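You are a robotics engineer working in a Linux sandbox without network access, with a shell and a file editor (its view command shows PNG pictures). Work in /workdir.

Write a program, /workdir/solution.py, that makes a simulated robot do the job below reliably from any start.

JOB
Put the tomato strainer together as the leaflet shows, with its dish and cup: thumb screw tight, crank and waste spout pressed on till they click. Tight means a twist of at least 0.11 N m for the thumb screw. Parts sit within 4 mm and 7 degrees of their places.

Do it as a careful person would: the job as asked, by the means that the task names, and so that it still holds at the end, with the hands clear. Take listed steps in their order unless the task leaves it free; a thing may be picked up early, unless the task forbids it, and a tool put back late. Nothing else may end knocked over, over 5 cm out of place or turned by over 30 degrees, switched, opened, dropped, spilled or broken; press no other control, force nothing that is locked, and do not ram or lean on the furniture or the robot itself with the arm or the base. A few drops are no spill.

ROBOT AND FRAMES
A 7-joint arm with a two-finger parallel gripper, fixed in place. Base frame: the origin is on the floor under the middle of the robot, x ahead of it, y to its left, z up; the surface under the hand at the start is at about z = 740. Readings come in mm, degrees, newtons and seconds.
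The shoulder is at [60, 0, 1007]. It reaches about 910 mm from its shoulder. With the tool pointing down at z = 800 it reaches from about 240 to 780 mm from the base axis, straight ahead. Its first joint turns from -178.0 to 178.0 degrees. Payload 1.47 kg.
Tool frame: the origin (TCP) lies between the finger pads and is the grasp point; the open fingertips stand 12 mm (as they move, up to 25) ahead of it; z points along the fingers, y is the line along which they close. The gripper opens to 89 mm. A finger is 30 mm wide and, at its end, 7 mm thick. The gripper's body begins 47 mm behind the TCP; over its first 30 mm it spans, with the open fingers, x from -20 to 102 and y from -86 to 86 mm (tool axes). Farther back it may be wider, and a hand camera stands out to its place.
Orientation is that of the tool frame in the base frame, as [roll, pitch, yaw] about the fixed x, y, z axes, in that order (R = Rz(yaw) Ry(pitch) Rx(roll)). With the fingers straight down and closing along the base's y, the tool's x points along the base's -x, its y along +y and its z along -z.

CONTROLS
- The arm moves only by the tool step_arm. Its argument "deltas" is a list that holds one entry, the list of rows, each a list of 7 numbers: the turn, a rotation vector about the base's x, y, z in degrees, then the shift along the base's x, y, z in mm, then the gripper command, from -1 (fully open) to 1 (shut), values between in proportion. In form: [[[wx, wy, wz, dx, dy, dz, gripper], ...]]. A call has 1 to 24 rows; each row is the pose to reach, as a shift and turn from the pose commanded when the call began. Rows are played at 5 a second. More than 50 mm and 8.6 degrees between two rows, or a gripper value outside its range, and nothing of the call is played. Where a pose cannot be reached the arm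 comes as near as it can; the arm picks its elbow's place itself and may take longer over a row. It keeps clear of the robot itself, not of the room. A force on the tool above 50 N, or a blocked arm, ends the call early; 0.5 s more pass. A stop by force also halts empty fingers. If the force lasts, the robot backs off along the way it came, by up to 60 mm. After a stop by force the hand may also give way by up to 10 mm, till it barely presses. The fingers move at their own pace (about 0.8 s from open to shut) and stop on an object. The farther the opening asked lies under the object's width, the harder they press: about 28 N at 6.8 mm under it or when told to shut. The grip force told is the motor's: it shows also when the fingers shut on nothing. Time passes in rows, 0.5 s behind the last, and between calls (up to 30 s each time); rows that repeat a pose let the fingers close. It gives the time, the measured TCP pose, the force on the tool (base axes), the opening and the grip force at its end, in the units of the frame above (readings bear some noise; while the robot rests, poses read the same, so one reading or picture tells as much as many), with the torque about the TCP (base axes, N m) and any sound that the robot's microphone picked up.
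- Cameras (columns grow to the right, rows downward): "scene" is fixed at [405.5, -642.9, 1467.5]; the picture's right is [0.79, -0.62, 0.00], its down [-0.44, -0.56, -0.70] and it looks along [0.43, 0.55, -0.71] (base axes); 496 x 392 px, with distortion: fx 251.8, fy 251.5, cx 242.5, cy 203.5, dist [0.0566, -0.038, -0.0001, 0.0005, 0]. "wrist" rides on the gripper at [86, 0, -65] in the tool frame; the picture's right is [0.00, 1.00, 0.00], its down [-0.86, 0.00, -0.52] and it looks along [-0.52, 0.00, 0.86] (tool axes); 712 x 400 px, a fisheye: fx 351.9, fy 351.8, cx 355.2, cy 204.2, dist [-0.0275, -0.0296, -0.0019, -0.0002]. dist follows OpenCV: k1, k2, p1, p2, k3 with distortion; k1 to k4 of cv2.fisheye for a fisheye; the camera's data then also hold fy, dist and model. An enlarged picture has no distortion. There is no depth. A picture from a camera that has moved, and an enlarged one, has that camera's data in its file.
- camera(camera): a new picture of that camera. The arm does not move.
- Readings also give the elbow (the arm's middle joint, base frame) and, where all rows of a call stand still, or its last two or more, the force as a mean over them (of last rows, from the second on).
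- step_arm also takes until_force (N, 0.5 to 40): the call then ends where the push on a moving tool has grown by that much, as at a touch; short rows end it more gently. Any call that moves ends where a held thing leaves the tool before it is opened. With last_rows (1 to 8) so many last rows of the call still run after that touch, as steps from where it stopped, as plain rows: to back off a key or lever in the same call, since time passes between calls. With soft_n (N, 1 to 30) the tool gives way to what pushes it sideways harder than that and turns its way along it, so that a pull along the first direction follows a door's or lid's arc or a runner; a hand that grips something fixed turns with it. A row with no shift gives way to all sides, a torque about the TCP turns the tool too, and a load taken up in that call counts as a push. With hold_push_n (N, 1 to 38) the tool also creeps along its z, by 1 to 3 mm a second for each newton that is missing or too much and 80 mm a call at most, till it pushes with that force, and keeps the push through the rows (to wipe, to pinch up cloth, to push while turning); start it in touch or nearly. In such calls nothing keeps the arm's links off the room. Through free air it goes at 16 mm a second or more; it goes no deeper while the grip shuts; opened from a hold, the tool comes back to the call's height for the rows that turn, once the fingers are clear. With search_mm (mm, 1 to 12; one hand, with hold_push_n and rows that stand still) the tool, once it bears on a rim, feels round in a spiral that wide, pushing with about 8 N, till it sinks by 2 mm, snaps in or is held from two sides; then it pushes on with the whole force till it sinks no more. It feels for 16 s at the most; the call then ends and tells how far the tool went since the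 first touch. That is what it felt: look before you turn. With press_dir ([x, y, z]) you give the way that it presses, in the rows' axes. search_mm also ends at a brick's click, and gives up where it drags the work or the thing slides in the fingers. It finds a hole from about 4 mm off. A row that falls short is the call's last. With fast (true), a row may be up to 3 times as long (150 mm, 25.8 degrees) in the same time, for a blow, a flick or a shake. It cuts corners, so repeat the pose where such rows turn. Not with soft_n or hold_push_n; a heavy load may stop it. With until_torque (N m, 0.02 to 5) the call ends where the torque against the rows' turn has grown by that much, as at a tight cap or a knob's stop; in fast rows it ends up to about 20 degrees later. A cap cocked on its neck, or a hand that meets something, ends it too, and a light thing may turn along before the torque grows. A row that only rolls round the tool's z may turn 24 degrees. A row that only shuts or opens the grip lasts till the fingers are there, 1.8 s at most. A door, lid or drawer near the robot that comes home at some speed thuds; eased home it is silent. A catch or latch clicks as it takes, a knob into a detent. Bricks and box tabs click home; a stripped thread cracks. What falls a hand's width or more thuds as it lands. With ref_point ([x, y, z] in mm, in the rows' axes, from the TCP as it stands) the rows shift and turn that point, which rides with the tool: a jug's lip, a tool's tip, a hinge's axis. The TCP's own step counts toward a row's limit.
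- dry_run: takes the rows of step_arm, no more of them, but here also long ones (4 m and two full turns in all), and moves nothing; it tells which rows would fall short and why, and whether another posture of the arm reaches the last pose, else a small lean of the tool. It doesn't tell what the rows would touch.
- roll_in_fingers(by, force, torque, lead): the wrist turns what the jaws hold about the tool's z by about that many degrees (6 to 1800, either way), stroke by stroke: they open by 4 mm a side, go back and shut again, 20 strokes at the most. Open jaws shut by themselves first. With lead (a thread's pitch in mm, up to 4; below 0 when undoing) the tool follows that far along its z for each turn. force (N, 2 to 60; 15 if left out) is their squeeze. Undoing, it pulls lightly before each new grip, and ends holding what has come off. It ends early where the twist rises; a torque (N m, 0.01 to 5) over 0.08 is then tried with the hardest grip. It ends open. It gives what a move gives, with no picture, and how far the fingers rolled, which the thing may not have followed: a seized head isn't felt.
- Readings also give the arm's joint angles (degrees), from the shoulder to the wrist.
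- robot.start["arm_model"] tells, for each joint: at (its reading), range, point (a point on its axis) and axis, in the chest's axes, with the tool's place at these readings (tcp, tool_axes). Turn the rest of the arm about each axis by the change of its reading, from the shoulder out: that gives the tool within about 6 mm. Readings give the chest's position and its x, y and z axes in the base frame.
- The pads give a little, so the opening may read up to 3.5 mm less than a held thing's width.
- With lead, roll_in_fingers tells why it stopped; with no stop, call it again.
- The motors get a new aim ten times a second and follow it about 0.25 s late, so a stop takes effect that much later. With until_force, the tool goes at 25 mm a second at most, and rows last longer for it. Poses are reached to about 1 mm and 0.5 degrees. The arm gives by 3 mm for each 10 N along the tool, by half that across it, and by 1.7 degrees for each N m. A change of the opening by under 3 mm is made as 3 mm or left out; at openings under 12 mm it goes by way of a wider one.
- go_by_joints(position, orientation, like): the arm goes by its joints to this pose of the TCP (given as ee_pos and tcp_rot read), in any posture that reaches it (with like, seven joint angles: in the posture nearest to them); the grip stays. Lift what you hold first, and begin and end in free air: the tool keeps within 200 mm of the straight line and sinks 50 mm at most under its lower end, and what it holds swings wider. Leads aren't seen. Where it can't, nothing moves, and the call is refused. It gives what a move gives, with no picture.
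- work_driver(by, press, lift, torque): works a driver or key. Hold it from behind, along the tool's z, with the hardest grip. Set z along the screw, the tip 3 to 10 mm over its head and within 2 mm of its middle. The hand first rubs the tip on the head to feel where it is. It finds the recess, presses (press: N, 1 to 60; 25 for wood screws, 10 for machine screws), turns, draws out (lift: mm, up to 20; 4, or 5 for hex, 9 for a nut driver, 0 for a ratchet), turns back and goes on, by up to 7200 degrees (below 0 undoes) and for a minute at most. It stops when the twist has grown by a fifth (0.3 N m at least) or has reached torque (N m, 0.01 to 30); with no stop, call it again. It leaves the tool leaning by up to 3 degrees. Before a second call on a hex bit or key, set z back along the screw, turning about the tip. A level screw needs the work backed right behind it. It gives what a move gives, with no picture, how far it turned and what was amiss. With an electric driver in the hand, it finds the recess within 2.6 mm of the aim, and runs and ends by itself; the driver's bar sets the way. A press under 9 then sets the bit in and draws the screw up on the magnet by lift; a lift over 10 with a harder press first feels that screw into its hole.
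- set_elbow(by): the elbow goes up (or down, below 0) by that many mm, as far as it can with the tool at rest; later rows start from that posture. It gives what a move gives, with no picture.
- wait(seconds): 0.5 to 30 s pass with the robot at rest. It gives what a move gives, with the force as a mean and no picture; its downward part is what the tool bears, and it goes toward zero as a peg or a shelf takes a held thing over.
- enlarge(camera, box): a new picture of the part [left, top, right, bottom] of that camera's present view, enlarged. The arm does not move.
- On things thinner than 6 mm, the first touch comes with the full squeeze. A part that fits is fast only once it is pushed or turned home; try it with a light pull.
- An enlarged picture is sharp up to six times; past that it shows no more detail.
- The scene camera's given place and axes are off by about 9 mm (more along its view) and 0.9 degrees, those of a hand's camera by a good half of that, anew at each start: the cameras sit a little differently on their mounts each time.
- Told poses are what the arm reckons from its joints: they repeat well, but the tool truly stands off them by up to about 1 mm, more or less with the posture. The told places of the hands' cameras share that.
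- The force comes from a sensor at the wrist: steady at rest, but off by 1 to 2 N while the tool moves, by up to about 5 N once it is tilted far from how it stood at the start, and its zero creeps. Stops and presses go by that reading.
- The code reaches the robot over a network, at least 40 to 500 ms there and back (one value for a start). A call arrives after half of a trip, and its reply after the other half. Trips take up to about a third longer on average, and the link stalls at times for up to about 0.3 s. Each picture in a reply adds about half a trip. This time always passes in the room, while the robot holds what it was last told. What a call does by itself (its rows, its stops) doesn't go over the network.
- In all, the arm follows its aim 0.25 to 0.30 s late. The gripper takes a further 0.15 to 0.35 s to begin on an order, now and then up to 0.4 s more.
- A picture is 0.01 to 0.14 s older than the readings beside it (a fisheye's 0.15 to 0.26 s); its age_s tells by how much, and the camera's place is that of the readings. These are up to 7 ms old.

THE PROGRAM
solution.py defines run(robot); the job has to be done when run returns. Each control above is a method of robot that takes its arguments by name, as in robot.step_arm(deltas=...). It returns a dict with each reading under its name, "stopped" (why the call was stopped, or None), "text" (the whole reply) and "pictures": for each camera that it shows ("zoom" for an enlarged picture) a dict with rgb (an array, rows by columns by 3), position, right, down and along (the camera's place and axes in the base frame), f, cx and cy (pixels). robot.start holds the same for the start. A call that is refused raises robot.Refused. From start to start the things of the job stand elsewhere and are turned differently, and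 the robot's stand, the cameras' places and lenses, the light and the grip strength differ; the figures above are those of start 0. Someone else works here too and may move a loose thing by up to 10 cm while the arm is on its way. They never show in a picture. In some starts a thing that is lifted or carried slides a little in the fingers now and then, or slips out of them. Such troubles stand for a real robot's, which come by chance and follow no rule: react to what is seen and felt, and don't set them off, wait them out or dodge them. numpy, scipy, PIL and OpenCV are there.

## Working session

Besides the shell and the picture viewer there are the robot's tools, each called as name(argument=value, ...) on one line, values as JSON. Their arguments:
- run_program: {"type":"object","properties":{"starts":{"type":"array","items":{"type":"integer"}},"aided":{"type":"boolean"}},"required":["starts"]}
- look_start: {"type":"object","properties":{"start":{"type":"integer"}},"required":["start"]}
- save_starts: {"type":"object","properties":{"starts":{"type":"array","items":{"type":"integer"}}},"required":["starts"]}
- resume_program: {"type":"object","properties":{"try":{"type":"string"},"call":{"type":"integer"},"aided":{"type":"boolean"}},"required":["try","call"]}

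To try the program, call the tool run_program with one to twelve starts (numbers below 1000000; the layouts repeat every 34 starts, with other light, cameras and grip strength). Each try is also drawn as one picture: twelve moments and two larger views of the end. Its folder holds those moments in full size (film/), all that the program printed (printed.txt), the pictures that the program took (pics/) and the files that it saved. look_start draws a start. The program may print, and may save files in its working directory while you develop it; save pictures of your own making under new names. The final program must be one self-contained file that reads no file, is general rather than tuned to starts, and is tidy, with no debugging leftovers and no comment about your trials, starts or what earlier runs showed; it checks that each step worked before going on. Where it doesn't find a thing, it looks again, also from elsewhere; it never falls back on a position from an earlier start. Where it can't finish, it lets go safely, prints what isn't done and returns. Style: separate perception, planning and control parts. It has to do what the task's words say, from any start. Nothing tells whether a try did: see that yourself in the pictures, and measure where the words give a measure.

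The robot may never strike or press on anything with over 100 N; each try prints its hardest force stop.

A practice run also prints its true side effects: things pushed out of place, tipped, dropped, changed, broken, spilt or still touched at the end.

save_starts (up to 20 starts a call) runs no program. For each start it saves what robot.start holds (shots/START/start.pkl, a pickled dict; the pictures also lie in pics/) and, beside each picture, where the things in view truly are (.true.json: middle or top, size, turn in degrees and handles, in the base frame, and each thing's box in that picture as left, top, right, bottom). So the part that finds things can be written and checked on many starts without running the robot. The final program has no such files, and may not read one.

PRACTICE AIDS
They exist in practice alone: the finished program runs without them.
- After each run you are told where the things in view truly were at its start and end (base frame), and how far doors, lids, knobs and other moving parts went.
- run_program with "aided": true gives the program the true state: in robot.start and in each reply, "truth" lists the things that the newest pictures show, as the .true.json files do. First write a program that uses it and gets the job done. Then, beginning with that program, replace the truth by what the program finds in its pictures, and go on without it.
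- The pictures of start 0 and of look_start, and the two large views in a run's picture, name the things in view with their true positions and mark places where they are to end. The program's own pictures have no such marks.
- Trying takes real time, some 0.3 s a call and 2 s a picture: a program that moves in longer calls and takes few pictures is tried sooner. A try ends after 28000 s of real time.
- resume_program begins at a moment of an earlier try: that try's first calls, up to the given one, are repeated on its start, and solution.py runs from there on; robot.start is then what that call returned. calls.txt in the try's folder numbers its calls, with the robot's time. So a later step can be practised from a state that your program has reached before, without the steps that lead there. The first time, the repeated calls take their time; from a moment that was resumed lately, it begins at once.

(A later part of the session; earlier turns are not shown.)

```bash
cd /workdir; for s in 3 47 48 50 9 12; do echo "== $s"; grep -h "DROP\|PRINT Trouble\|SWING\|REFUSED\|SHORT\|levelled\|TRUTH moved" runs/040_start$s/log.txt | cut -c1-170; done; grep -n "dish" runs/040_start9/log.txt | cut -c1-220
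```

```text
== 3
[99 173s]    SHORT [523. 121. 916.] lean 15>179 face -91 got [523. 126. 917.] lean 15>178 face -91 [ 18.  16.  -5. 104.   5.  75. 102.] clock: 172.7 ee_pos: [522.6, 126.2
[121 212s]    SHORT [520. 111. 858.] lean 0>70 face -90 got [520. 106. 858.] lean 0>-180 face -90 [ -6.  10.  20. 125.  -4.  46. 106.] clock: 212.5 ee_pos: [519.9, 106.4,
[123 216s]    SHORT [520. 106. 918.] lean 0>-180 face -90 got [520. 113. 919.] lean 0>45 face -90 [ -6.   4.  20. 121.  -1.  55. 105.] clock: 216.5 ee_pos: [519.9, 113.2,
[214 545s] DROP bushing at [498. 298. 882.] h126 out 37 aside 43
[216 548s] PRINT Trouble with the bushing: the bushing slipped out of the fingers.
[276 658s] REFUSED go_by_joints it found no way there; nothing moved [707. 470. 993.] [ 16.  44.  32.  79.  65.   2. -55.] from [614. 317. 902.] [  -4.   60.   68.   65. 
[278 667s] REFUSED step_arm row 1 steps farther than a row can; nothing moved [] [] from [ 723.  508. 1082.] [  21.   66.   74.   36.   90.  -28. -126.]
[278 667s] REFUSED go_by_joints it found no way there; nothing moved [ 658.  643. 1075.] [ 32.  60.  35.  49.  43.   9. -41.] from [ 723.  508. 1082.] [  21.   66.   74. 
[290 691s]    SHORT [557. 293. 902.] lean 0>-56 face 0 got [556. 288. 903.] lean 1>-84 face 0 [ 68.  31. -46.  96.  23.  64.  15.] clock: 691.2 ee_pos: [556.2, 287.5, 902
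[346 803s]   levelled True [ 0.5  0.3 -1.6]
== 47
[151 267s]    SHORT [570. 222. 916.] lean 2>146 face -90 got [570. 226. 917.] lean 2>137 face -90 [ 15.  20.   9.  99.  -1.  62. 114.] clock: 267.4 ee_pos: [570.1, 225.7,
[165 286s] DROP screen at [483.  47. 856.] h91 out 167 aside 86
[167 289s] PRINT Trouble with the screen: the screen slipped out of the fingers.
[202 356s]    SHORT [570. 213. 859.] lean 0>-89 face -90 got [570. 208. 858.] lean 0>-135 face -90 [ 30.  23.  -8. 106.   4.  52. 110.] clock: 355.6 ee_pos: [570.2, 208.1
[204 359s]    SHORT [570. 208. 918.] lean 0>-135 face -90 got [570. 214. 918.] lean 0>-117 face -90 [ 30.  18.  -8. 102.   3.  60. 111.] clock: 359.3 ee_pos: [569.5, 213.
[222 388s]    SHORT [567. 213. 859.] lean 12>1 face -90 got [568. 208. 858.] lean 12>1 face -90 [ 31.  16.  -8. 119.  -4.  34. 117.] clock: 388.1 ee_pos: [567.8, 207.7, 8
[224 392s]    SHORT [568. 208. 918.] lean 12>1 face -90 got [567. 213. 919.] lean 12>1 face -90 [ 32.  11.  -8. 116.  -5.  43. 117.] clock: 391.9 ee_pos: [567.2, 212.6, 9
[234 404s] PRINT Trouble with the screw: the plunger keeps the hand from the screw.
[244 427s] DROP plunger at [476. 592. 843.] h39 out -99 aside 288
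[246 430s] PRINT Trouble with the plunger: the plunger slipped out of the fingers.
[266 464s]    TRUTH moved hopper [628.0, 544.0, 784.0] -> [553.0, 533.0, 784.0] -115.0 0
[272 474s]    TRUTH moved hopper [553.0, 533.0, 784.0] -> [556.0, 513.0, 777.0] -137.0 59
[294 534s]    TRUTH moved screw [400.0, 743.0, 752.0] -> [400.0, 743.0, 782.0] 74.0 90
[306 570s]    TRUTH moved screw [400.0, 743.0, 782.0] -> [706.0, 228.0, 753.0] 30.0 90
[312 580s]    TRUTH moved screw [706.0, 228.0, 753.0] -> [706.0, 228.0, 783.0] 31.0 90
[317 587s]    TRUTH moved screw [706.0, 228.0, 783.0] -> [570.0, 256.0, 938.0] -2.0 1
[326 602s]    TRUTH moved screw [571.0, 257.0, 940.0] -> [570.0, 257.0, 894.0] -2.0 0
[342 782s]    TRUTH moved screw [570.0, 257.0, 894.0] -> [570.0, 257.0, 888.0] 0.0 0
[382 841s] PRINT Trouble with the crank: the fingers missed the crank.
[510 1181s]    TRUTH moved hopper [556.0, 515.0, 777.0] -> [567.0, 517.0, 777.0] -127.0 59
[520 1198s]    SHORT [601. 421. 869.] lean 15>0 face 180 got [602. 405. 868.] lean 14>-5 face 180 [  43.   39.   -5.   82.   -9.   50. -135.] clock: 1198.3 ee_pos: [602.2
[530 1215s]    SHORT [601. 421. 869.] lean 15>1 face 180 got [602. 405. 867.] lean 14>-5 face 180 [  44.   39.   -6.   82.   -8.   50. -136.] clock: 1215.2 ee_pos: [601.8
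[540 1232s]    SHORT [602. 421. 869.] lean 15>2 face 180 got [603. 403. 868.] lean 14>-5 face 180 [  42.   39.   -4.   82.   -9.   50. -136.] clock: 1231.8 ee_pos: [603.3
[550 1249s]    SHORT [599. 421. 869.] lean 15>2 face 180 got [600. 406. 868.] lean 14>-3 face 180 [  43.   38.   -5.   83.   -9.   48. -136.] clock: 1248.7 ee_pos: [600.3
[560 1266s]    SHORT [601. 421. 868.] lean 15>2 face 180 got [602. 405. 867.] lean 14>-4 face 180 [  42.   39.   -4.   82.   -9.   49. -135.] clock: 1265.5 ee_pos: [602.5
[570 1282s]    SHORT [601. 421. 870.] lean 15>2 face 180 got [602. 406. 869.] lean 15>-5 face 180 [  44.   39.   -6.   82.   -9.   49. -135.] clock: 1282.3 ee_pos: [602.1
[571 1284s]    SHORT [602. 406. 914.] lean 15>-5 face 180 got [595. 405. 894.] lean 13>-7 face 180 [  43.   36.   -5.   81.   -9.   54. -136.] clock: 1283.5 ee_pos: [595.
[572 1290s] PRINT Trouble with the crank: the arm was stopped on its way: stopped in row 3: the arm was blocked; the commanded pose is now the measured one.
[575 1296s]    SHORT [607. 422. 917.] lean 15>-4 face 180 got [609. 418. 914.] lean 15>-5 face 180 [  43.   39.   -4.   75.  -10.   56. -135.] clock: 1295.5 ee_pos: [609.
[590 1320s]    SHORT [608. 421. 885.] lean 0>-137 face 180 got [609. 406. 883.] lean 2>-119 face 180 [  36.   53.    3.   51.   -3.   78. -142.] clock: 1320.2 ee_pos: [60
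[600 1337s]    SHORT [608. 421. 886.] lean 0>-128 face 180 got [608. 408. 882.] lean 2>-107 face 180 [  36.   52.    1.   52.   -2.   77. -142.] clock: 1337.1 ee_pos: [60
[610 1354s]    SHORT [609. 421. 886.] lean 1>-109 face 180 got [610. 408. 882.] lean 3>-110 face 180 [  36.   55.    2.   48.   -3.   80. -142.] clock: 1353.7 ee_pos: [61
[613 1356s]    TRUTH moved auger [570.0, 272.0, 844.0] -> [570.0, 263.0, 844.0] -4.0 88
[613 1356s]    TRUTH moved screen [570.0, 197.0, 840.0] -> [570.0, 185.0, 839.0] -1.0 93
[620 1370s]    SHORT [606. 421. 886.] lean 1>-85 face 180 got [607. 408. 882.] lean 3>-97 face 181 [  37.   53.    0.   52.   -2.   77. -143.] clock: 1370.3 ee_pos: [607.
[630 1387s]    SHORT [607. 422. 884.] lean 1>-121 face 180 got [609. 408. 880.] lean 3>-112 face 180 [  36.   54.    1.   50.   -3.   79. -142.] clock: 1387.1 ee_pos: [60
[640 1404s]    SHORT [607. 422. 887.] lean 1>-98 face 180 got [608. 408. 883.] lean 3>-104 face 180 [  36.   53.    2.   51.   -4.   78. -142.] clock: 1404.0 ee_pos: [608
[652 1430s]    TRUTH moved crank [601.0, 435.0, 859.0] -> [750.0, 299.0, 751.0] 2.0 90
[660 1442s] PRINT Trouble with the screen: the screen is not where it was.
[683 1490s]    SHORT [570. 213. 859.] lean 0>90 face -90 got [571. 208. 859.] lean 0>116 face -90 [ 28.  22.  -6. 106.   3.  52. 110.] clock: 1490.3 ee_pos: [570.7, 207.7
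[685 1494s]    SHORT [571. 208. 919.] lean 0>90 face -90 got [570. 215. 920.] lean 1>45 face -90 [ 28.  18.  -6. 102.   3.  60. 111.] clock: 1494.0 ee_pos: [569.8, 214.9,
[687 1495s]    TRUTH moved auger [570.0, 260.0, 843.0] -> [570.0, 278.0, 844.0] -3.0 89
[687 1495s]    TRUTH moved bushing [570.0, 362.0, 846.0] -> [570.0, 382.0, 846.0] -178.0 89
[705 1524s]    SHORT [567. 212. 859.] lean 12>-0 face -91 got [567. 207. 858.] lean 12>-2 face -91 [ 24.  16.  -1. 119.  -8.  35. 121.] clock: 1523.9 ee_pos: [566.7, 207.
[707 1528s]    SHORT [567. 207. 918.] lean 12>-2 face -91 got [566. 212. 919.] lean 12>-1 face -91 [ 24.  10.  -0. 116.  -8.  43. 120.] clock: 1527.6 ee_pos: [566.4, 212.
[733 1569s]    SHORT [570. 373. 863.] lean 1>90 face 90 got [570. 377. 864.] lean 2>73 face 90 [ 33.  36.   4.  83.  -2.  59. -53.] clock: 1568.9 ee_pos: [569.6, 377.3, 8
[749 1591s]    TRUTH moved crank [750.0, 299.0, 751.0] -> [749.0, 299.0, 781.0] 2.0 90
[755 1604s]    TRUTH moved crank [749.0, 299.0, 781.0] -> [600.0, 435.0, 907.0] 180.0 90
[758 1607s]    TRUTH moved crank [600.0, 435.0, 907.0] -> [600.0, 436.0, 862.0] -180.0 90
[762 1617s]    SHORT [591. 393. 939.] lean 17>0 face -0 got [592. 389. 939.] lean 17>-2 face -0 [ 63.  32. -31.  87.   7.  52.  35.] clock: 1617.2 ee_pos: [591.6, 389.0, 
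[765 1629s]    TRUTH moved crank [600.0, 436.0, 862.0] -> [575.0, 410.0, 810.0] 180.0 90
[803 1691s]    SHORT [570. 144. 920.] lean 1>108 face -90 got [569. 148. 920.] lean 1>90 face -90 [  8.  14.   8. 108.  -1.  58. 107.] clock: 1691.2 ee_pos: [569.4, 148.1
[821 1728s]   levelled False [ 0.8 -0.  -3.4]
[836 1758s]   levelled True [ 1.1  0.4 -2.6]
[841 1767s] PRINT Trouble with the hopper: the hopper is not where it was.
== 48
[85 161s] DROP auger at [ 499. -119.  865.] h106 out 147 aside 74
[87 164s] PRINT Trouble with the auger: the auger slipped out of the fingers.
[124 268s] PRINT Trouble with the auger: the auger is not where it was.
[163 371s]    SHORT [570. -27. 917.] lean 2>165 face -90 got [570. -21. 918.] lean 2>165 face -90 [ 28.  13. -32. 111.   9.  60.  82.] clock: 370.9 ee_pos: [569.8, -20.9,
[185 406s] DROP screen at [ 472. -282.  819.] h54 out 247 aside 102
[187 410s] PRINT Trouble with the screen: the screen slipped out of the fingers.
[239 529s]    SHORT [570. -37. 859.] lean 0>-90 face -90 got [570. -42. 859.] lean 0>-90 face -90 [  4.  16.  -9. 116.   3.  48.  84.] clock: 529.2 ee_pos: [569.9, -41.7,
[241 534s]    SHORT [570. -42. 919.] lean 0>-90 face -90 got [570. -36. 919.] lean 0>-90 face -90 [  4.  10.  -9. 112.   2.  57.  85.] clock: 533.6 ee_pos: [569.5, -35.6,
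[262 574s] DROP screw at [542. 263. 818.] h66 out -72 aside 261
[264 577s] PRINT Trouble with the screw: the screw slipped out of the fingers.
[368 935s]    SHORT [570. 124. 864.] lean 0>101 face 90 got [570. 128. 865.] lean 1>99 face 90 [ 21.  17.  -8. 113.   4.  50. -79.] clock: 934.7 ee_pos: [570.0, 128.4, 86
[384 963s] DROP crank at [498. 209. 821.] h66 out 44 aside 103
[386 967s] PRINT Trouble with the crank: the crank slipped out of the fingers.
[424 1045s]    SHORT [611. 144. 907.] lean 15>-180 face 0 got [610. 138. 907.] lean 15>-177 face 1 [-2. 36. 22. 77. -9. 84. 19.] clock: 1045.3 ee_pos: [610.1, 138.0, 907.
[488 1172s]   levelled True [ 1.  -0.2 -2.4]
[524 1241s] DROP plunger at [678. 223. 948.] h143 out 6 aside 187
[526 1245s] PRINT Trouble with the plunger: the plunger slipped out of the fingers.
[563 1333s]    TRUTH moved plunger [767.0, 178.0, 788.0] -> [550.0, 400.0, 758.0] -58.0 92
[575 1355s]    TRUTH moved plunger [550.0, 400.0, 758.0] -> [550.0, 400.0, 787.0] -58.0 92
[581 1379s]    TRUTH moved plunger [550.0, 400.0, 787.0] -> [570.0, 70.0, 1056.0] 132.0 0
[594 1408s]    TRUTH moved plunger [569.0, 70.0, 1056.0] -> [570.0, 71.0, 941.0] 132.0 0
== 50
[63 100s] DROP cup at [570. -44. 831.] h65 out 51 aside 0
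[65 103s] PRINT Trouble with the cup: the cup slipped out of the fingers.
[147 249s]    SHORT [569.  71. 916.] lean 1>71 face -90 got [570.  76. 918.] lean 1>81 face -90 [ 10.  11.  -2. 112.   1.  57.  97.] clock: 249.1 ee_pos: [569.8, 76.0, 91
[169 287s]    SHORT [570.  62. 859.] lean 0>85 face -90 got [570.  57. 859.] lean 0>-90 face -90 [-14.  17.  22. 116.  -9.  49. 103.] clock: 287.0 ee_pos: [570.1, 57.2, 8
[171 291s]    SHORT [570.  57. 919.] lean 0>-90 face -90 got [570.  64. 919.] lean 0>90 face -90 [-14.  12.  23. 112.  -5.  58. 101.] clock: 291.0 ee_pos: [570.0, 63.5, 9
[262 591s] DROP bushing at [418. 178. 831.] h75 out -32 aside 153
[266 595s] PRINT Trouble with the bushing: the bushing slipped out of the fingers.
[381 782s]   levelled True [ 0.5  0.1 -0.5]
== 9
[86 150s] DROP auger at [387.  47. 821.] h62 out 131 aside 184
[90 154s] PRINT Trouble with the auger: the auger slipped out of the fingers.
[127 244s]    SHORT [570. 122. 916.] lean 0>45 face -90 got [570. 126. 918.] lean 1>31 face -90 [  7.  13.   7. 110.  -2.  57. 105.] clock: 244.1 ee_pos: [570.0, 126.3, 9
[158 295s]    SHORT [570. 112. 859.] lean 0>-96 face -91 got [570. 108. 858.] lean 0>179 face -91 [ -6.  18.  19. 114.  -8.  50. 108.] clock: 295.1 ee_pos: [570.1, 107.7,
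[160 299s]    SHORT [570. 108. 918.] lean 0>179 face -91 got [569. 113. 919.] lean 0>179 face -91 [ -5.  13.  19. 110.  -5.  58. 107.] clock: 299.0 ee_pos: [568.7, 113.4,
[236 586s] DROP bushing at [495. 266. 871.] h115 out 5 aside 80
[238 589s] PRINT Trouble with the bushing: the bushing slipped out of the fingers.
[307 701s]    SHORT [609. 294. 916.] lean 1>-45 face 0 got [609. 289. 917.] lean 2>-89 face 1 [28. 33.  0. 80. -2. 68. 28.] clock: 700.9 ee_pos: [609.2, 288.8, 916.7] tcp
[367 811s]   levelled True [ 0.8  0.  -1.2]
[402 871s] DROP plunger at [564. 493. 838.] h34 out -104 aside 274
[404 874s] PRINT Trouble with the plunger: the plunger slipped out of the fingers.
== 12
[121 232s]    SHORT [570. 113. 858.] lean 0>90 face -90 got [570. 108. 858.] lean 0>-64 face -90 [  9.  17.   4. 114.  -2.  49. 104.] clock: 231.9 ee_pos: [570.0, 107.9, 
[123 236s]    SHORT [570. 108. 918.] lean 1>-59 face -90 got [570. 114. 919.] lean 0>-90 face -90 [  9.  13.   4. 110.  -1.  58. 104.] clock: 235.9 ee_pos: [570.0, 113.9,
[223 596s] DROP crank at [602. 336. 898.] h139 out 27 aside 45
[225 599s] PRINT Trouble with the crank: the crank slipped out of the fingers.
[250 642s] PRINT Trouble with the crank: the fingers missed the crank.
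[291 722s]    TRUTH moved crank [642.0, 355.0, 779.0] -> [551.0, 526.0, 751.0] -90.0 90
[305 746s]    TRUTH moved crank [551.0, 526.0, 751.0] -> [551.0, 526.0, 781.0] -90.0 90
[306 750s] PRINT Trouble with the crank: the crank slipped out of the fingers.
[312 760s]    TRUTH moved crank [551.0, 526.0, 781.0] -> [632.0, 521.0, 751.0] -4.0 90
[335 801s]    TRUTH moved crank [632.0, 521.0, 751.0] -> [632.0, 521.0, 781.0] -4.0 90
[339 808s]    TRUTH moved crank [632.0, 521.0, 781.0] -> [539.0, 336.0, 904.0] 0.0 90
[342 812s]    TRUTH moved crank [539.0, 336.0, 904.0] -> [539.0, 336.0, 859.0] 0.0 90
[346 823s]    SHORT [542. 293. 940.] lean 15>1 face 180 got [544. 288. 940.] lean 15>-2 face 180 [  27.   11.    7.  112.  -14.   45. -137.] clock: 823.3 ee_pos: [543.6, 
[349 835s]    TRUTH moved crank [539.0, 336.0, 859.0] -> [566.0, 310.0, 810.0] 0.0 90
[384 896s] DROP spout at [ 431. -201.  830.] h72 out 247 aside 142
[388 901s] PRINT Trouble with the spout: the spout slipped out of the fingers.
[445 1015s]   levelled True [ 0.6  0.6 -0.9]
[486 1085s] DROP plunger at [612. 393. 921.] h117 out -21 aside 178
[488 1088s] PRINT Trouble with the plunger: the plunger slipped out of the fingers.
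[524 1162s]    TRUTH moved plunger [612.0, 333.0, 793.0] -> [550.0, 501.0, 758.0] -49.0 92
[535 1182s]    TRUTH moved plunger [550.0, 501.0, 758.0] -> [550.0, 501.0, 788.0] -50.0 92
[540 1193s]    TRUTH moved plunger [550.0, 501.0, 788.0] -> [571.0, 219.0, 1054.0] 133.0 0
[552 1222s]    TRUTH moved plunger [570.0, 220.0, 1054.0] -> [571.0, 220.0, 941.0] 133.0 0
3:[27 40s]    spotted leaflet:? rest:18 block:2 hopper:1 dish:1 cup:1 auger:1 screen:0 plunger:2 spout:2 crank:1 bushing:2 screw:2
4:[27 40s] STEP fit dish cpu 12
5:[27 40s]   grasp dish cost 10 #1 [ 563. -194.  782.] lean 0>0 face 9
6:[32 56s]    lying dish q=0.81 moved [-0.4 -0.2 -0.3] 1deg err [ 0.5  0.1 -0.3] (true [570.0, -246.0, 761.0] -171.0/0)
7:[32 56s]   grasp dish cost 10 #1 [ 563. -194.  782.] lean 0>171 face 8
8:[36 65s]   took dish gap 2.7 24.8
9:[38 66s]    held dish q=0.66 gap 2.7 change [ 0.7 -0.5 -0.4  0.2  0.2  0.1] err [1.4 1.2 0.2] (true [569.0, -246.0, 791.0] -172.0/0)
12:[45 76s]    held dish q=0.81 gap 2.7 change [-2.5  0.6  3.  -1.  -1.  -0.7] err [ 0.5  0.9 -2.3] (true [569.0, 97.0, 820.0] 90.0/1)
13:[48 84s]    held dish q=0.81 gap 2.7 change [ 0.1 -0.   0.1 -0.1 -0.   0.1] err [-0.   1.1 -2.6] (true [570.0, 95.0, 823.0] 90.0/1)
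15:[49 89s]   push dish True short by 1.6 [622.  94. 798.] lean 1>-45 face -90 F [-0.3 -0.2  0.4] gap 2.7 j [ 11.  31.  -2. 104.  -1.  45. 101.]
16:[53 94s]    seated dish q=0.86 offsets [1.7 1.7 3.1] in stand [126.4   0.2  15.7] err [ 0.4 -0.8 -1.1] (true [570.0, 95.0, 778.0] 89.0/4)
17:[53 94s] PRINT The dish is in its place.
63:[129 245s] STEP keep dish cpu 48
64:[131 247s]    seated dish q=0.82 offsets [2.2 1.5 2.8] in stand [126.2   0.1  16.3] err [ 0.3 -0.7 -0.6] (true [570.0, 95.0, 778.0] 89.0/4)
145:[281 661s] STEP keep dish cpu 66
146:[283 662s]    seated dish q=0.88 offsets [2.6 0.5 3.9] in stand [125.5   0.1  16.6] err [ 0.2  0.4 -0.3] (true [570.0, 95.0, 778.0] 89.0/4)
228:[442 944s] STEP keep dish cpu 86
229:[444 945s]    seated dish q=0.83 offsets [3.1 0.9 3.9] in stand [125.9   0.2  17.2] err [0.3 0.  0.3] (true [570.0, 95.0, 778.0] 89.0/4)
230:[448 951s]    seated dish q=0.91 offsets [2.3 1.1 3. ] in stand [125.8   0.4  16.3] err [ 0.1 -0.3 -0.6] (true [570.0, 95.0, 778.0] 89.0/4)
```

```bash
cd /workdir && sed -n '/DROP screen/,/STEP fit bushing/p' runs/040_start47/log.txt | grep -v "carry\|stand from" | cut -c1-200
```

```text
[165 286s] DROP screen at [483.  47. 856.] h91 out 167 aside 86
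[167 289s] PRINT Trouble with the screen: the screen slipped out of the fingers.
[167 289s]  search screen [485.3 102.3 855.7] 0
[182 310s]    lying screen q=0.29 moved [0.5 1.5 0.5] 1deg err [-0.1  2.4  3.9] (true [399.0, -228.0, 761.0] 135.0/99)
[182 310s]    lying screen q=0.13 moved [-1.3  0.3  0.1] 2deg err [-0.6 -1.9 25. ] (true [399.0, -228.0, 761.0] 135.0/99)
[182 310s]    lying screen q=0.79 moved [ 0.6 -0.1 -0.2] 1deg err [-0.1  0.5 -0.5] (true [399.0, -228.0, 761.0] 135.0/99)
[182 310s]    lying screen q=0.29 moved [2.8 0.4 1.5] 2deg err [1.9 2.2 4.5] (true [399.0, -228.0, 761.0] 135.0/99)
[182 310s]    lying screen q=0.17 moved [-0.5  0.  -0. ] 0deg err [-21.8 -23.2  34. ] (true [399.0, -228.0, 761.0] 135.0/99)
[182 310s]    lying screen q=0.35 moved [ 1.4 -0.3  2.5] 1deg err [-1.3  0.9 -4.5] (true [399.0, -228.0, 761.0] 135.0/99)
[182 310s]    lying screen q=0.79 moved [ 1.5 -0.5  3.2] 1deg err [-0.1  0.5 -0.6] (true [399.0, -228.0, 761.0] 135.0/99)
[182 310s]    lying screen q=0.35 moved [ 0.5 -0.3  0.5] 0deg err [-1.9  0.8 -5.5] (true [399.0, -228.0, 761.0] 135.0/99)
[182 310s]    lying screen q=0.23 moved [-0.3 -0.2 -0.8] 1deg err [-11.4 -11.4   0.1] (true [399.0, -228.0, 761.0] 135.0/99)
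[182 310s]    lying screen q=0.20 moved [ 0.2 -0.8 -0.1] 2deg err [-10.4  -8.7  -8.6] (true [399.0, -228.0, 761.0] 135.0/99)
[182 310s]    lying screen q=0.20 moved [ 0.1 -0.1 -0.1] 0deg err [-4.4 -2.8 -7.2] (true [399.0, -228.0, 761.0] 135.0/99)
[182 310s]    anyhow screen q=0.80 z [0.68, 0.72, -0.15] err [-0.1  0.5 -0.6] (true [399.0, -228.0, 761.0] 135.0/99)
[182 310s]    confirm screen [ 362.1 -268.5  764.9] True
[182 310s]   grasp screen cost 23 #0 [ 405. -221.  773.] lean 9>-134 face 46
[186 324s]    lying screen q=0.81 moved [0.  0.  0.4] 0deg err [-0.2  0.6 -0.3] (true [399.0, -228.0, 761.0] 135.0/99)
[186 324s]   grasp screen cost 23 #0 [ 405. -221.  773.] lean 9>-134 face 46
[190 332s]   took screen gap 38.0 24.9
[192 333s]    held screen q=0.81 gap 38.0 change [-0.  -0.1  0.3 -0.   0.1 -0.1] err [-0.4  0.3 -0.7] (true [399.0, -228.0, 791.0] 136.0/99)
[199 343s]    held screen q=0.82 gap 38.0 change [ 0.  0. -0. -0.  0.  0.] err [0.3 0.3 0.2] (true [570.0, 96.0, 845.0] 0.0/90)
[202 356s]    SHORT [570. 213. 859.] lean 0>-89 face -90 got [570. 208. 858.] lean 0>-135 face -90 [ 30.  23.  -8. 106.   4.  52. 110.] clock: 355.6 ee_pos: [570.2, 208.1, 858.2] tcp_rot: [179.8, -0.2
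[202 356s]   push screen True short by -0.3 [570. 208. 859.] lean 0>-89 face -90 F [-0.2 -8.3 -0.7] gap 38.0 j [ 30.  23.  -8. 106.   4.  52. 110.]
[204 359s]    SHORT [570. 208. 918.] lean 0>-135 face -90 got [570. 214. 918.] lean 0>-117 face -90 [ 30.  18.  -8. 102.   3.  60. 111.] clock: 359.3 ee_pos: [569.5, 213.7, 918.5] tcp_rot: [179.9, -0.
[206 360s]    seated screen q=0.81 offsets [1.1 0.4 2.5] in stand [ 51.1  -0.3 105.1] err [ 0.1 -0.3 -0.4] (true [570.0, 214.0, 843.0] 0.0/92)
[212 369s]    seated screen q=0.85 offsets [1.2 0.4 2.5] in stand [ 51.3  -0.5 105.6] err [-0.  -0.5  0.2] (true [570.0, 214.0, 843.0] 0.0/92)
[212 369s]   grasp screen cost 18 #0 [570. 206. 857.] lean 2>90 face -90
[216 376s]    lying screen q=0.85 moved [ 0.2  0.3 -0.6] 0deg err [ 0.1 -0.2 -0.5] (true [570.0, 214.0, 843.0] 0.0/92)
[216 376s]   grasp screen cost 19 #0 [570. 206. 856.] lean 3>90 face -90
[219 384s]   took screen gap 37.6 24.8
[221 385s]    held screen q=0.83 gap 37.6 change [-0.2  0.1  0.5  0.   0.4  0.3] err [-0.3 -0.  -1.1] (true [570.0, 214.0, 843.0] 0.0/93)
[222 388s]    SHORT [567. 213. 859.] lean 12>1 face -90 got [568. 208. 858.] lean 12>1 face -90 [ 31.  16.  -8. 119.  -4.  34. 117.] clock: 388.1 ee_pos: [567.8, 207.7, 858.4] tcp_rot: [-167.9, 0.1, -
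[222 388s]   push screen True short by -0.2 [567. 208. 859.] lean 12>1 face -90 F [-0.8 -6.9  0.2] gap 37.6 j [ 31.  16.  -8. 119.  -4.  34. 117.]
[224 392s]    SHORT [568. 208. 918.] lean 12>1 face -90 got [567. 213. 919.] lean 12>1 face -90 [ 32.  11.  -8. 116.  -5.  43. 117.] clock: 391.9 ee_pos: [567.2, 212.6, 919.0] tcp_rot: [-167.9, 0.1, -
[230 400s]    seated screen q=0.84 offsets [1.  0.2 2.3] in stand [ 51.   -0.1 105.5] err [-0.1 -0.3  0.5] (true [571.0, 214.0, 843.0] 0.0/92)
[230 400s] PRINT The screen is in its place.
[230 400s] STEP keep dish cpu 49
[232 402s]    seated dish q=0.82 offsets [-0.9  1.3  0.3] in stand [122.8   0.2  13.1] err [ 0.2 -0.  -0.9] (true [570.0, 197.0, 775.0] -90.0/0)
[232 402s] STEP keep cup cpu 50
[234 404s]    seated cup q=0.97 offsets [-1.3  0.3  0.1] in stand [211.7  -0.   12.7] err [-0.1  0.  -1.2] (true [570.0, 108.0, 780.0] 43.0/0)
[234 404s] STEP fit screw cpu 50
[234 404s]   grasp screw cost inf
[234 404s]   grasp screw cost 171 #45 [397. 740. 769.] lean 37>39 face 39
[234 404s] PRINT Trouble with the screw: the plunger keeps the hand from the screw.
[234 404s] STEP clear_away plunger cpu 50
[234 404s]   grasp plunger cost 16 #2 [405. 643. 876.] lean 20>56 face 56
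[237 409s]    lying plunger q=0.59 moved [-0.1 -3.1  0.1] 1deg err [-0.3 -0.9 -3.7] (true [405.0, 641.0, 808.0] -92.0/0)
[237 409s]    lying plunger q=0.55 moved [1.2 0.6 0.2] 3deg err [-0.2 -0.9 -3.5] (true [405.0, 641.0, 808.0] -92.0/0)
[237 409s]   grasp plunger cost 19 #2 [403. 638. 876.] lean 21>54 face 55
[241 418s]   took plunger gap 31.2 24.5
[243 420s]    held plunger q=0.95 gap 31.2 change [ 4.  -0.1 -3.2 -0.  -1.1 -0. ] err [ 0.3  0.2 -0.2] (true [405.0, 641.0, 839.0] -92.0/0)
[243 420s]   laying plunger [498. 572. 871.] lean 21>61 face 60
[244 427s] DROP plunger at [476. 592. 843.] h39 out -99 aside 288
[246 430s] PRINT Trouble with the plunger: the plunger slipped out of the fingers.
[246 430s]  search plunger [475.9 591.8 779. ] 0
[260 449s]    lying plunger q=0.85 moved [-0.7 -0.6 -0.5] 0deg err [ 0.1 -0.6 -0.4] (true [543.0, 633.0, 758.0] -91.0/92)
[260 449s]    lying plunger q=0.14 moved [-1.8 -2.  -0.2] 1deg err [-41.4   1.9  46.1] (true [543.0, 633.0, 758.0] -91.0/92)
[260 449s]    lying plunger q=0.85 moved [ 0.4  0.4 -0.5] 0deg err [ 0.1 -0.6 -0.4] (true [543.0, 633.0, 758.0] -91.0/92)
[260 449s]    lying plunger q=0.13 moved [-1.4 -1.   0. ] 2deg err [-51.    0.9  46.3] (true [543.0, 633.0, 758.0] -91.0/92)
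[260 449s]    lying plunger q=0.85 moved [0.4 0.4 0.7] 0deg err [ 0.1 -0.6 -0.4] (true [543.0, 633.0, 758.0] -91.0/92)
[260 449s]    lying plunger q=0.85 moved [-0.7  0.3  2.1] 0deg err [ 0.1 -0.6 -0.5] (true [543.0, 633.0, 758.0] -91.0/92)
[260 449s]    lying plunger q=0.85 moved [ 0.4 -0.1  1.4] 1deg err [ 0.1 -0.6 -0.4] (true [543.0, 633.0, 758.0] -91.0/92)
[260 449s]    lying plunger q=0.34 moved [-0.9 -0.5  1.4] 1deg err [-0.7 -0.6 -0.6] (true [543.0, 633.0, 758.0] -91.0/92)
[260 449s]    anyhow plunger q=0.85 z [1.0, -0.02, -0.04] err [ 0.1 -0.6 -0.4] (true [543.0, 633.0, 758.0] -91.0/92)
[260 449s]    confirm plunger [479.7 634.3 760.9] True
[260 449s]   grasp plunger cost 462 #32 [548. 627. 777.] lean 31>24 face -6
[266 464s]    TRUTH moved hopper [628.0, 544.0, 784.0] -> [553.0, 533.0, 784.0] -115.0 0
[266 464s]    lying plunger q=0.83 moved [-0.  -0.1 -0.2] 0deg err [ 0.1 -0.7 -0.5] (true [543.0, 633.0, 758.0] -91.0/92)
[266 464s]   grasp plunger cost 462 #32 [548. 627. 777.] lean 31>24 face -6
[270 472s]   took plunger gap 21.6 25.3
[272 474s]    TRUTH moved hopper [553.0, 533.0, 784.0] -> [556.0, 513.0, 777.0] -137.0 59
[272 474s]    held plunger q=0.83 gap 21.6 change [-0.3 -0.1  0.2 -0.2  0.5  0.3] err [ 0.3 -0.4 -0.9] (true [543.0, 633.0, 788.0] -92.0/92)
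[272 474s]   laying plunger [ 555. -197.  779.] lean 27>30 face 30
[277 507s]    step_arm stopped in row 13: force  [] F [ 0.3 -0.1  0.4] gap 21.6
[281 511s]    lying plunger q=0.82 moved [-0.1 -0.1 -1.1] 0deg err [ 0.1  0.6 -0.7] (true [550.0, -201.0, 758.0] -59.0/92)
[281 511s]   grasp screw cost 171 #45 [397. 740. 769.] lean 37>39 face 39
[288 524s]    lying screw q=0.82 moved [-1.6 -1.   0.1] 4deg err [ 0.8 -0.3  0.4] (true [400.0, 743.0, 752.0] -55.0/90)
[288 524s]   grasp screw cost 176 #45 [396. 740. 769.] lean 37>36 face 35
[292 533s]   took screw gap 38.0 25.0
[294 534s]    TRUTH moved screw [400.0, 743.0, 752.0] -> [400.0, 743.0, 782.0] 74.0 90
[294 534s]    held screw q=0.92 gap 38.0 change [-3.  -0.2  0.3 -1.   6.   0.2] err [ 0.1 -0.5 -1.1] (true [400.0, 743.0, 782.0] 74.0/90)
[294 534s]   laying screw [706. 228. 770.] lean 1>120 face 30
[298 557s]    step_arm stopped in row 14: force  [] F [ 0.2 -0.3  0.3] gap 38.0
[300 560s]   tighten False
[300 560s]   grasp screw cost 45 #7 [694. 236. 770.] lean 15>-60 face -60
[306 570s]    TRUTH moved screw [400.0, 743.0, 782.0] -> [706.0, 228.0, 753.0] 30.0 90
[306 570s]    lying screw q=0.32 moved [ 0.5  1.  -0. ] 9deg err [-2.5 -0.4 -0.8] (true [706.0, 228.0, 753.0] 30.0/90)
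[306 570s]    lying screw q=0.72 moved [-0.2 -0.2  0.1] 1deg err [-0.5  0.3 -0.6] (true [706.0, 228.0, 753.0] 30.0/90)
[306 570s]   grasp screw cost 44 #7 [699. 239. 770.] lean 15>-59 face -59
[310 578s]   took screw gap 24.8 24.9
[312 580s]    TRUTH moved screw [706.0, 228.0, 753.0] -> [706.0, 228.0, 783.0] 31.0 90
[312 580s]    held screw q=0.87 gap 24.8 change [-0.6 -0.   0.1  0.1  0.2 -0.3] err [-0.1  0.6 -1. ] (true [706.0, 228.0, 783.0] 31.0/90)
[317 587s]    TRUTH moved screw [706.0, 228.0, 783.0] -> [570.0, 256.0, 938.0] -2.0 1
[320 590s]    held screw q=0.68 gap 24.8 change [ 0.5  0.  -0.5 -0.1 -0.2  0.5] err [-0.1 -0.6 -0.5] (true [571.0, 257.0, 940.0] -2.0/0)
[322 598s]   push screw True short by -0.4 [578. 242. 907.] lean 75>119 face -61 F [-0.9 -0.9  4. ] gap 24.8 j [-16.  53.  27.  78.  45.  92.  53.]
[326 602s]    TRUTH moved screw [571.0, 257.0, 940.0] -> [570.0, 257.0, 894.0] -2.0 0
[326 602s]    seated screw q=0.92 offsets [0.2 0.4 0.1] in stand [ 63.3   0.1 135. ] err [ 0.2 -0.6 -0.1] (true [570.0, 257.0, 894.0] -2.0/0)
[333 676s]    roll ['fingers rolled: 1060.0'] [569.7 256.9 923.1]
[334 738s]    roll ['fingers rolled: 900.0'] [569.7 256.4 919.8]
[335 772s]    roll_in_fingers the twist at the wrist rose to the torque asked for [] F [ 0.2 -0.3  0.1] gap 37.2
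[335 772s]    roll ['fingers rolled: 207.0'] [570.  256.7 919.3]
[342 782s]    TRUTH moved screw [570.0, 257.0, 894.0] -> [570.0, 257.0, 888.0] 0.0 0
[345 784s]    seated screw q=0.90 offsets [-6.5  0.3  0.2] in stand [ 62.8   0.2 128.3] err [ 0.2 -0.  -0.8] (true [570.0, 257.0, 888.0] 0.0/0)
[345 784s]   tighten True
[345 784s] PRINT The screw is in its place.
[345 784s] STEP keep dish cpu 98
[347 786s]    seated dish q=0.90 offsets [0.8 1.7 0.6] in stand [122.5  -0.3  14.8] err [-0.2  0.4  0.8] (true [570.0, 197.0, 775.0] -90.0/0)
[347 786s] STEP keep cup cpu 99
[349 787s]    seated cup q=0.98 offsets [0.1 0.9 0.1] in stand [211.1   0.2  14.1] err [0.1 0.5 0.1] (true [570.0, 108.0, 780.0] 43.0/0)
[349 787s] STEP fit bushing cpu 99
```

```bash
cd /workdir && sed -n '/STEP fit bushing/,/STEP fit hopper/p' runs/040_start47/log.txt | grep -v "carry\|stand from\|SHORT\|lying\|held" | cut -c1-200 | head -120
```

```text
[349 787s] STEP fit bushing cpu 99
[349 787s]   grasp bushing cost 19 #0 [441. 399. 806.] lean 0>42 face 87
[355 796s]   grasp bushing cost 19 #0 [440. 398. 806.] lean 0>-93 face 87
[359 804s]   took bushing gap 30.0 3.9
[369 821s]   push bushing True short by -0.1 [570. 378. 865.] lean 0>81 face 90 F [ 3.9  6.2 -2.7] gap 32.0 j [ 36.  37.   1.  82.  -0.  60. -53.]
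[373 826s]    seated bushing q=0.88 offsets [0.9 0.8 2. ] in stand [-31.9  -0.1 104.6] err [-0.   0.1  0.1] (true [570.0, 362.0, 844.0] 48.0/92)
[373 826s] PRINT The bushing is in its place.
[373 826s] STEP fit crank cpu 100
[373 826s]   grasp crank cost 12 #44 [457. 464. 769.] lean 0>111 face 21
[378 833s]   grasp crank cost 13 #44 [457. 463. 768.] lean 0>55 face 21
[380 838s]    step_arm stopped in row 13: force  [] F [ 0.4 -0.4  0.8] gap 26.4
[382 841s] PRINT Trouble with the crank: the fingers missed the crank.
[382 841s]  search crank [431.7 430.7 750.5] 0
[397 861s]    anyhow crank q=0.26 z [0.36, -0.93, 0.02] err [53.8 48.2 -5.2] (true [451.0, 476.0, 751.0] -159.0/90)
[397 861s]    confirm crank [529.5 566.5 751. ] False
[409 896s]    anyhow crank q=0.28 z [0.38, -0.92, 0.06] err [53.6 48.4 -0.6] (true [451.0, 476.0, 751.0] -159.0/90)
[409 896s]    confirm crank [535.1 560.9 751. ] False
[421 934s]    anyhow crank q=0.28 z [0.38, -0.92, 0.08] err [53.6 48.6 -2.7] (true [451.0, 476.0, 751.0] -159.0/90)
[421 934s]    confirm crank [533.1 563.4 751. ] False
[433 975s]    anyhow crank q=0.28 z [0.38, -0.92, 0.05] err [53.8 48.3 -4.4] (true [451.0, 476.0, 751.0] -159.0/90)
[433 975s]    confirm crank [518.2 568.6 751. ] False
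[445 1014s]    anyhow crank q=0.30 z [0.36, -0.93, 0.03] err [53.6 47.3 -8.3] (true [451.0, 476.0, 751.0] -159.0/90)
[445 1014s]    confirm crank [531.5 571.3 751. ] False
[461 1058s]    anyhow crank q=0.33 z [-0.36, 0.93, -0.01] err [62.8 24.8 -3.2] (true [451.0, 476.0, 751.0] -159.0/90)
[461 1058s]    confirm crank [531.  570.1 751. ] False
[476 1106s]    anyhow crank q=0.28 z [0.38, -0.92, 0.05] err [53.8 48.2 -1.8] (true [451.0, 476.0, 751.0] -159.0/90)
[476 1106s]    confirm crank [545.4 571.5 751. ] False
[495 1153s]    anyhow crank q=0.82 z [-0.36, 0.93, -0.01] err [-0.2  0.3 -1.8] (true [451.0, 476.0, 751.0] -159.0/90)
[495 1153s]    confirm crank [498.1 610.3 751. ] True
[495 1153s]   grasp crank cost 55 #45 [456. 463. 767.] lean 3>15 face 201
[500 1164s]   grasp crank cost 56 #45 [457. 463. 767.] lean 2>15 face 201
[504 1172s]   took crank gap 6.8 25.0
[510 1181s]    TRUTH moved hopper [556.0, 515.0, 777.0] -> [567.0, 517.0, 777.0] -127.0 59
[519 1196s]   push crank False short by -1.9 [601. 394. 869.] lean 15>0 face 180 F [ 9.1 23.5 -6.6] gap 7.2 j [  42.   34.   -5.   90.   -8.   42. -136.]
[529 1213s]   push crank False short by -1.9 [601. 394. 869.] lean 15>1 face 180 F [ 9.9 25.1 -5.7] gap 7.2 j [  41.   34.   -4.   90.   -9.   43. -136.]
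[539 1230s]   push crank False short by -1.6 [602. 394. 869.] lean 15>2 face 180 F [ 8.9 23.1 -6.2] gap 7.2 j [  41.   34.   -4.   90.   -8.   42. -136.]
[549 1247s]   push crank False short by -1.8 [599. 394. 869.] lean 15>2 face 180 F [ 8.  22.7 -4.4] gap 7.2 j [  42.   34.   -5.   90.   -8.   42. -137.]
[559 1264s]   push crank False short by -1.7 [601. 394. 868.] lean 15>2 face 180 F [ 8.7 22.5 -4.8] gap 7.2 j [  42.   34.   -4.   90.   -9.   43. -136.]
[569 1280s]   push crank False short by -1.6 [601. 394. 870.] lean 15>2 face 180 F [ 8.4 23.4 -6.3] gap 7.2 j [  42.   34.   -5.   90.   -8.   42. -137.]
[571 1284s]   laying crank [ 699. -110.  768.] lean 1>-158 face 0
[572 1290s]    step_arm stopped in row 3: the arm was blocked; the commanded pose is now the measured one [] F [-5.2  2.5 -2.1] gap 6.8
[572 1290s] PRINT Trouble with the crank: the arm was stopped on its way: stopped in row 3: the arm was blocked; the commanded pose is now the measured one.
[589 1318s]   push crank False short by -3.6 [608. 394. 885.] lean 0>-137 face 180 F [ 6.9 21.5 -2. ] gap 7.6 j [  33.   44.    3.   66.   -2.   69. -144.]
[599 1335s]   push crank False short by -4.2 [608. 394. 886.] lean 0>-128 face 180 F [ 6.5 21.5 -2.7] gap 8.0 j [  34.   44.    2.   66.   -0.   68. -144.]
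[609 1352s]   push crank False short by -3.9 [609. 394. 886.] lean 1>-109 face 180 F [ 5.1 19.6 -1.1] gap 8.0 j [  34.   45.    3.   66.   -1.   69. -144.]
[613 1356s]    TRUTH moved auger [570.0, 272.0, 844.0] -> [570.0, 263.0, 844.0] -4.0 88
[613 1356s]    TRUTH moved screen [570.0, 197.0, 840.0] -> [570.0, 185.0, 839.0] -1.0 93
[619 1368s]   push crank False short by -4.7 [606. 394. 886.] lean 1>-85 face 180 F [ 4.9 18.8 -1. ] gap 8.4 j [  35.   44.    1.   66.   -0.   69. -144.]
[629 1385s]   push crank False short by -4.3 [607. 395. 884.] lean 1>-121 face 180 F [ 5.4 19.6 -0.5] gap 8.4 j [  34.   45.    2.   64.   -1.   70. -144.]
[639 1402s]   push crank False short by -4.7 [607. 395. 887.] lean 1>-98 face 180 F [ 4.7 18.6 -0.8] gap 8.4 j [  34.   44.    3.   66.   -2.   69. -143.]
[641 1405s]   laying crank [734. 314. 775.] lean 24>2 face 0
[646 1420s]    step_arm stopped in row 14: force  [] F [ 0.  -0.1  0.4] gap 6.8
[648 1423s] STEP keep screen cpu 287
[652 1430s]    TRUTH moved crank [601.0, 435.0, 859.0] -> [750.0, 299.0, 751.0] 2.0 90
[652 1430s]    seated screen q=0.46 offsets [6.8 1.3 2.8] in stand [ 56.8   0.9 106.4] err [ 0.7 25.9  5.8] (true [570.0, 182.0, 838.0] -1.0/94)
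[655 1434s]    seated screen q=0.51 offsets [6.4 2.6 3.8] in stand [ 56.4   2.3 107. ] err [ 2.2 26.4  5.3] (true [570.0, 182.0, 838.0] -1.0/94)
[655 1434s]   grasp screen cost 17 #0 [572. 200. 857.] lean 4>90 face -90
[660 1442s] PRINT Trouble with the screen: the screen is not where it was.
[660 1442s]  search screen [572.4 263.3 846.9] 2
[671 1457s]    anyhow screen q=0.87 z [-0.0, -1.0, -0.06] err [-0.1 -0.3 -0.1] (true [570.0, 182.0, 838.0] -1.0/94)
[671 1457s]    confirm screen [572.4 263.3 846.9] True
[671 1457s]   grasp screen cost 19 #0 [570. 174. 851.] lean 4>90 face -90
[676 1473s]   grasp screen cost 19 #0 [570. 174. 851.] lean 4>90 face -90
[679 1480s]   took screen gap 37.2 25.1
[683 1490s]   push screen True short by 0.1 [570. 208. 859.] lean 0>90 face -90 F [-2.9 -9.3 -0.6] gap 36.9 j [ 28.  22.  -6. 106.   3.  52. 110.]
[687 1495s]    TRUTH moved auger [570.0, 260.0, 843.0] -> [570.0, 278.0, 844.0] -3.0 89
[687 1495s]    TRUTH moved bushing [570.0, 362.0, 846.0] -> [570.0, 382.0, 846.0] -178.0 89
[687 1495s]    seated screen q=0.80 offsets [1.7 1.  3.3] in stand [ 51.7   0.5 104.8] err [ 0.5  0.  -0.3] (true [570.0, 213.0, 842.0] -1.0/93)
[694 1505s]    seated screen q=0.82 offsets [2.  0.7 3.3] in stand [ 52.    0.4 105.1] err [ 0.4 -0.2 -0.1] (true [570.0, 213.0, 842.0] -1.0/93)
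[694 1505s]   grasp screen cost 18 #0 [570. 205. 855.] lean 3>90 face -90
[699 1512s]   grasp screen cost 18 #0 [570. 205. 855.] lean 3>90 face -90
[702 1519s]   took screen gap 36.9 24.6
[705 1524s]   push screen True short by -0.3 [567. 207. 859.] lean 12>-0 face -91 F [-1.2 -5.6 -0.4] gap 36.9 j [ 24.  16.  -1. 119.  -8.  35. 121.]
[713 1536s]    seated screen q=0.88 offsets [0.6 0.4 1.9] in stand [ 50.6   0.3 105.6] err [0.3 0.1 0.7] (true [570.0, 214.0, 843.0] -1.0/92)
[713 1536s] STEP keep bushing cpu 302
[715 1537s]    seated bushing q=0.73 offsets [7.6 1.  1.8] in stand [-38.6   0.7 104.4] err [  0.7 -13.2   1. ] (true [570.0, 382.0, 843.0] -180.0/90)
[719 1543s]    seated bushing q=0.92 offsets [20.7  1.9  0.9] in stand [-51.7   0.5 103. ] err [ 0.5 -0.1 -0.1] (true [570.0, 382.0, 843.0] -180.0/90)
[723 1549s]    seated bushing q=0.92 offsets [20.8  1.7  1.4] in stand [-51.8   0.4 103.2] err [0.4 0.  0. ] (true [570.0, 382.0, 843.0] -180.0/90)
[723 1549s]   grasp bushing cost 20 #0 [570. 399. 863.] lean 1>-89 face 91
[727 1554s]   grasp bushing cost 20 #0 [570. 399. 863.] lean 0>-89 face 91
[730 1562s]   took bushing gap 31.6 6.8
[733 1569s]   push bushing True short by 1.0 [570. 376. 863.] lean 1>90 face 90 F [3.  7.6 0.1] gap 31.6 j [ 33.  36.   4.  83.  -2.  59. -53.]
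[737 1574s]    seated bushing q=0.90 offsets [1.5 0.6 3.6] in stand [-32.5  -0.  105.1] err [0.1 0.7 0.4] (true [570.0, 362.0, 844.0] 175.0/94)
[737 1574s]   grasp crank cost 47 #48 [749. 314. 771.] lean 12>2 face 180
[743 1582s]   grasp crank cost 52 #48 [748. 313. 771.] lean 12>3 face 182
[747 1590s]   took crank gap 6.8 25.0
[749 1591s]    TRUTH moved crank [750.0, 299.0, 751.0] -> [749.0, 299.0, 781.0] 2.0 90
[755 1604s]    TRUTH moved crank [749.0, 299.0, 781.0] -> [600.0, 435.0, 907.0] 180.0 90
[758 1607s]    TRUTH moved crank [600.0, 435.0, 907.0] -> [600.0, 436.0, 862.0] -180.0 90
[759 1613s]    step_arm None ['heard: snap'] F [ 0.   2.9 -0.9] gap 6.8
[760 1614s]   push crank True short by -1.5 [591. 394. 879.] lean 16>0 face -0 F [ 3.5  7.1 -1.9] gap 6.8 j [ 63.  36. -30.  91.   9.  44.  35.]
[765 1629s]    TRUTH moved crank [600.0, 436.0, 862.0] -> [575.0, 410.0, 810.0] 180.0 90
[765 1629s]    seated crank q=0.87 offsets [-0.4  1.3  1.1] in stand [-52.6   0.1 103.2] err [-0.3 -1.1  0. ] (true [575.0, 410.0, 810.0] 180.0/90)
[765 1629s] STEP hang_crank crank cpu 307
[765 1629s]   hang crank 7.1
[776 1650s]    seated crank q=0.84 offsets [-0.1  1.6  0.8] in stand [-52.9  -0.2 103. ] err [ 0.4 -1.  -0.6] (true [571.0, 410.0, 810.0] 179.0/90)
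[776 1650s]   hung True 2.9
[776 1650s] PRINT The crank is in its place.
[776 1650s] STEP fit spout cpu 308
[782 1658s]    seated screen q=0.86 offsets [1.5 0.3 0.9] in stand [ 51.5   0.2 105.3] err [0.2 0.2 0.5] (true [570.0, 213.0, 844.0] 0.0/91)
[782 1658s]   grasp spout cost 24 #0 [ 412. -116.  802.] lean 0>-138 face -93
[787 1664s]   grasp spout cost 22 #0 [ 411. -116.  802.] lean 0>-93 face -93
[791 1673s]   took spout gap 36.0 24.7
[801 1688s]    step_arm None ['heard: snap'] F [-1.1 -4.7 -1. ] gap 36.0
[801 1688s]   push spout True short by -0.4 [570. 144. 860.] lean 1>90 face -90 F [-1.1 -4.7 -1. ] gap 36.0 j [  8.  19.   8. 112.  -2.  50. 107.]
[805 1692s]    seated spout q=1.00 offsets [0.1 2.6 1.1] in stand [149.1  -0.4 101.6] err [-0.5 -0.3 -0.3] (true [570.0, 146.0, 841.0] 97.0/92)
[805 1692s] STEP level_spout spout cpu 310
[810 1707s]    step_arm stopped in row 16: force  [] F [0.3 1.8 0. ] gap 0.0
[821 1728s]    seated spout q=1.00 offsets [0.9 2.  0.7] in stand [149.9  -0.3 101.9] err [-1.1 -0.2 -0.6] (true [571.0, 145.0, 842.0] 137.0/91)
[821 1728s]   levelled False [ 0.8 -0.  -3.4]
[825 1739s]    step_arm stopped in row 17: force  [] F [-0.6  1.2  0. ] gap 0.0
[836 1758s]    seated spout q=1.00 offsets [1.1 1.3 0.2] in stand [150.1   0.3 102.6] err [ 0.4 -0.4  0.2] (true [570.0, 145.0, 842.0] 141.0/91)
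[836 1758s]   levelled True [ 1.1  0.4 -2.6]
[836 1758s] PRINT The spout is in its place.
[836 1758s] STEP fit hopper cpu 312
```

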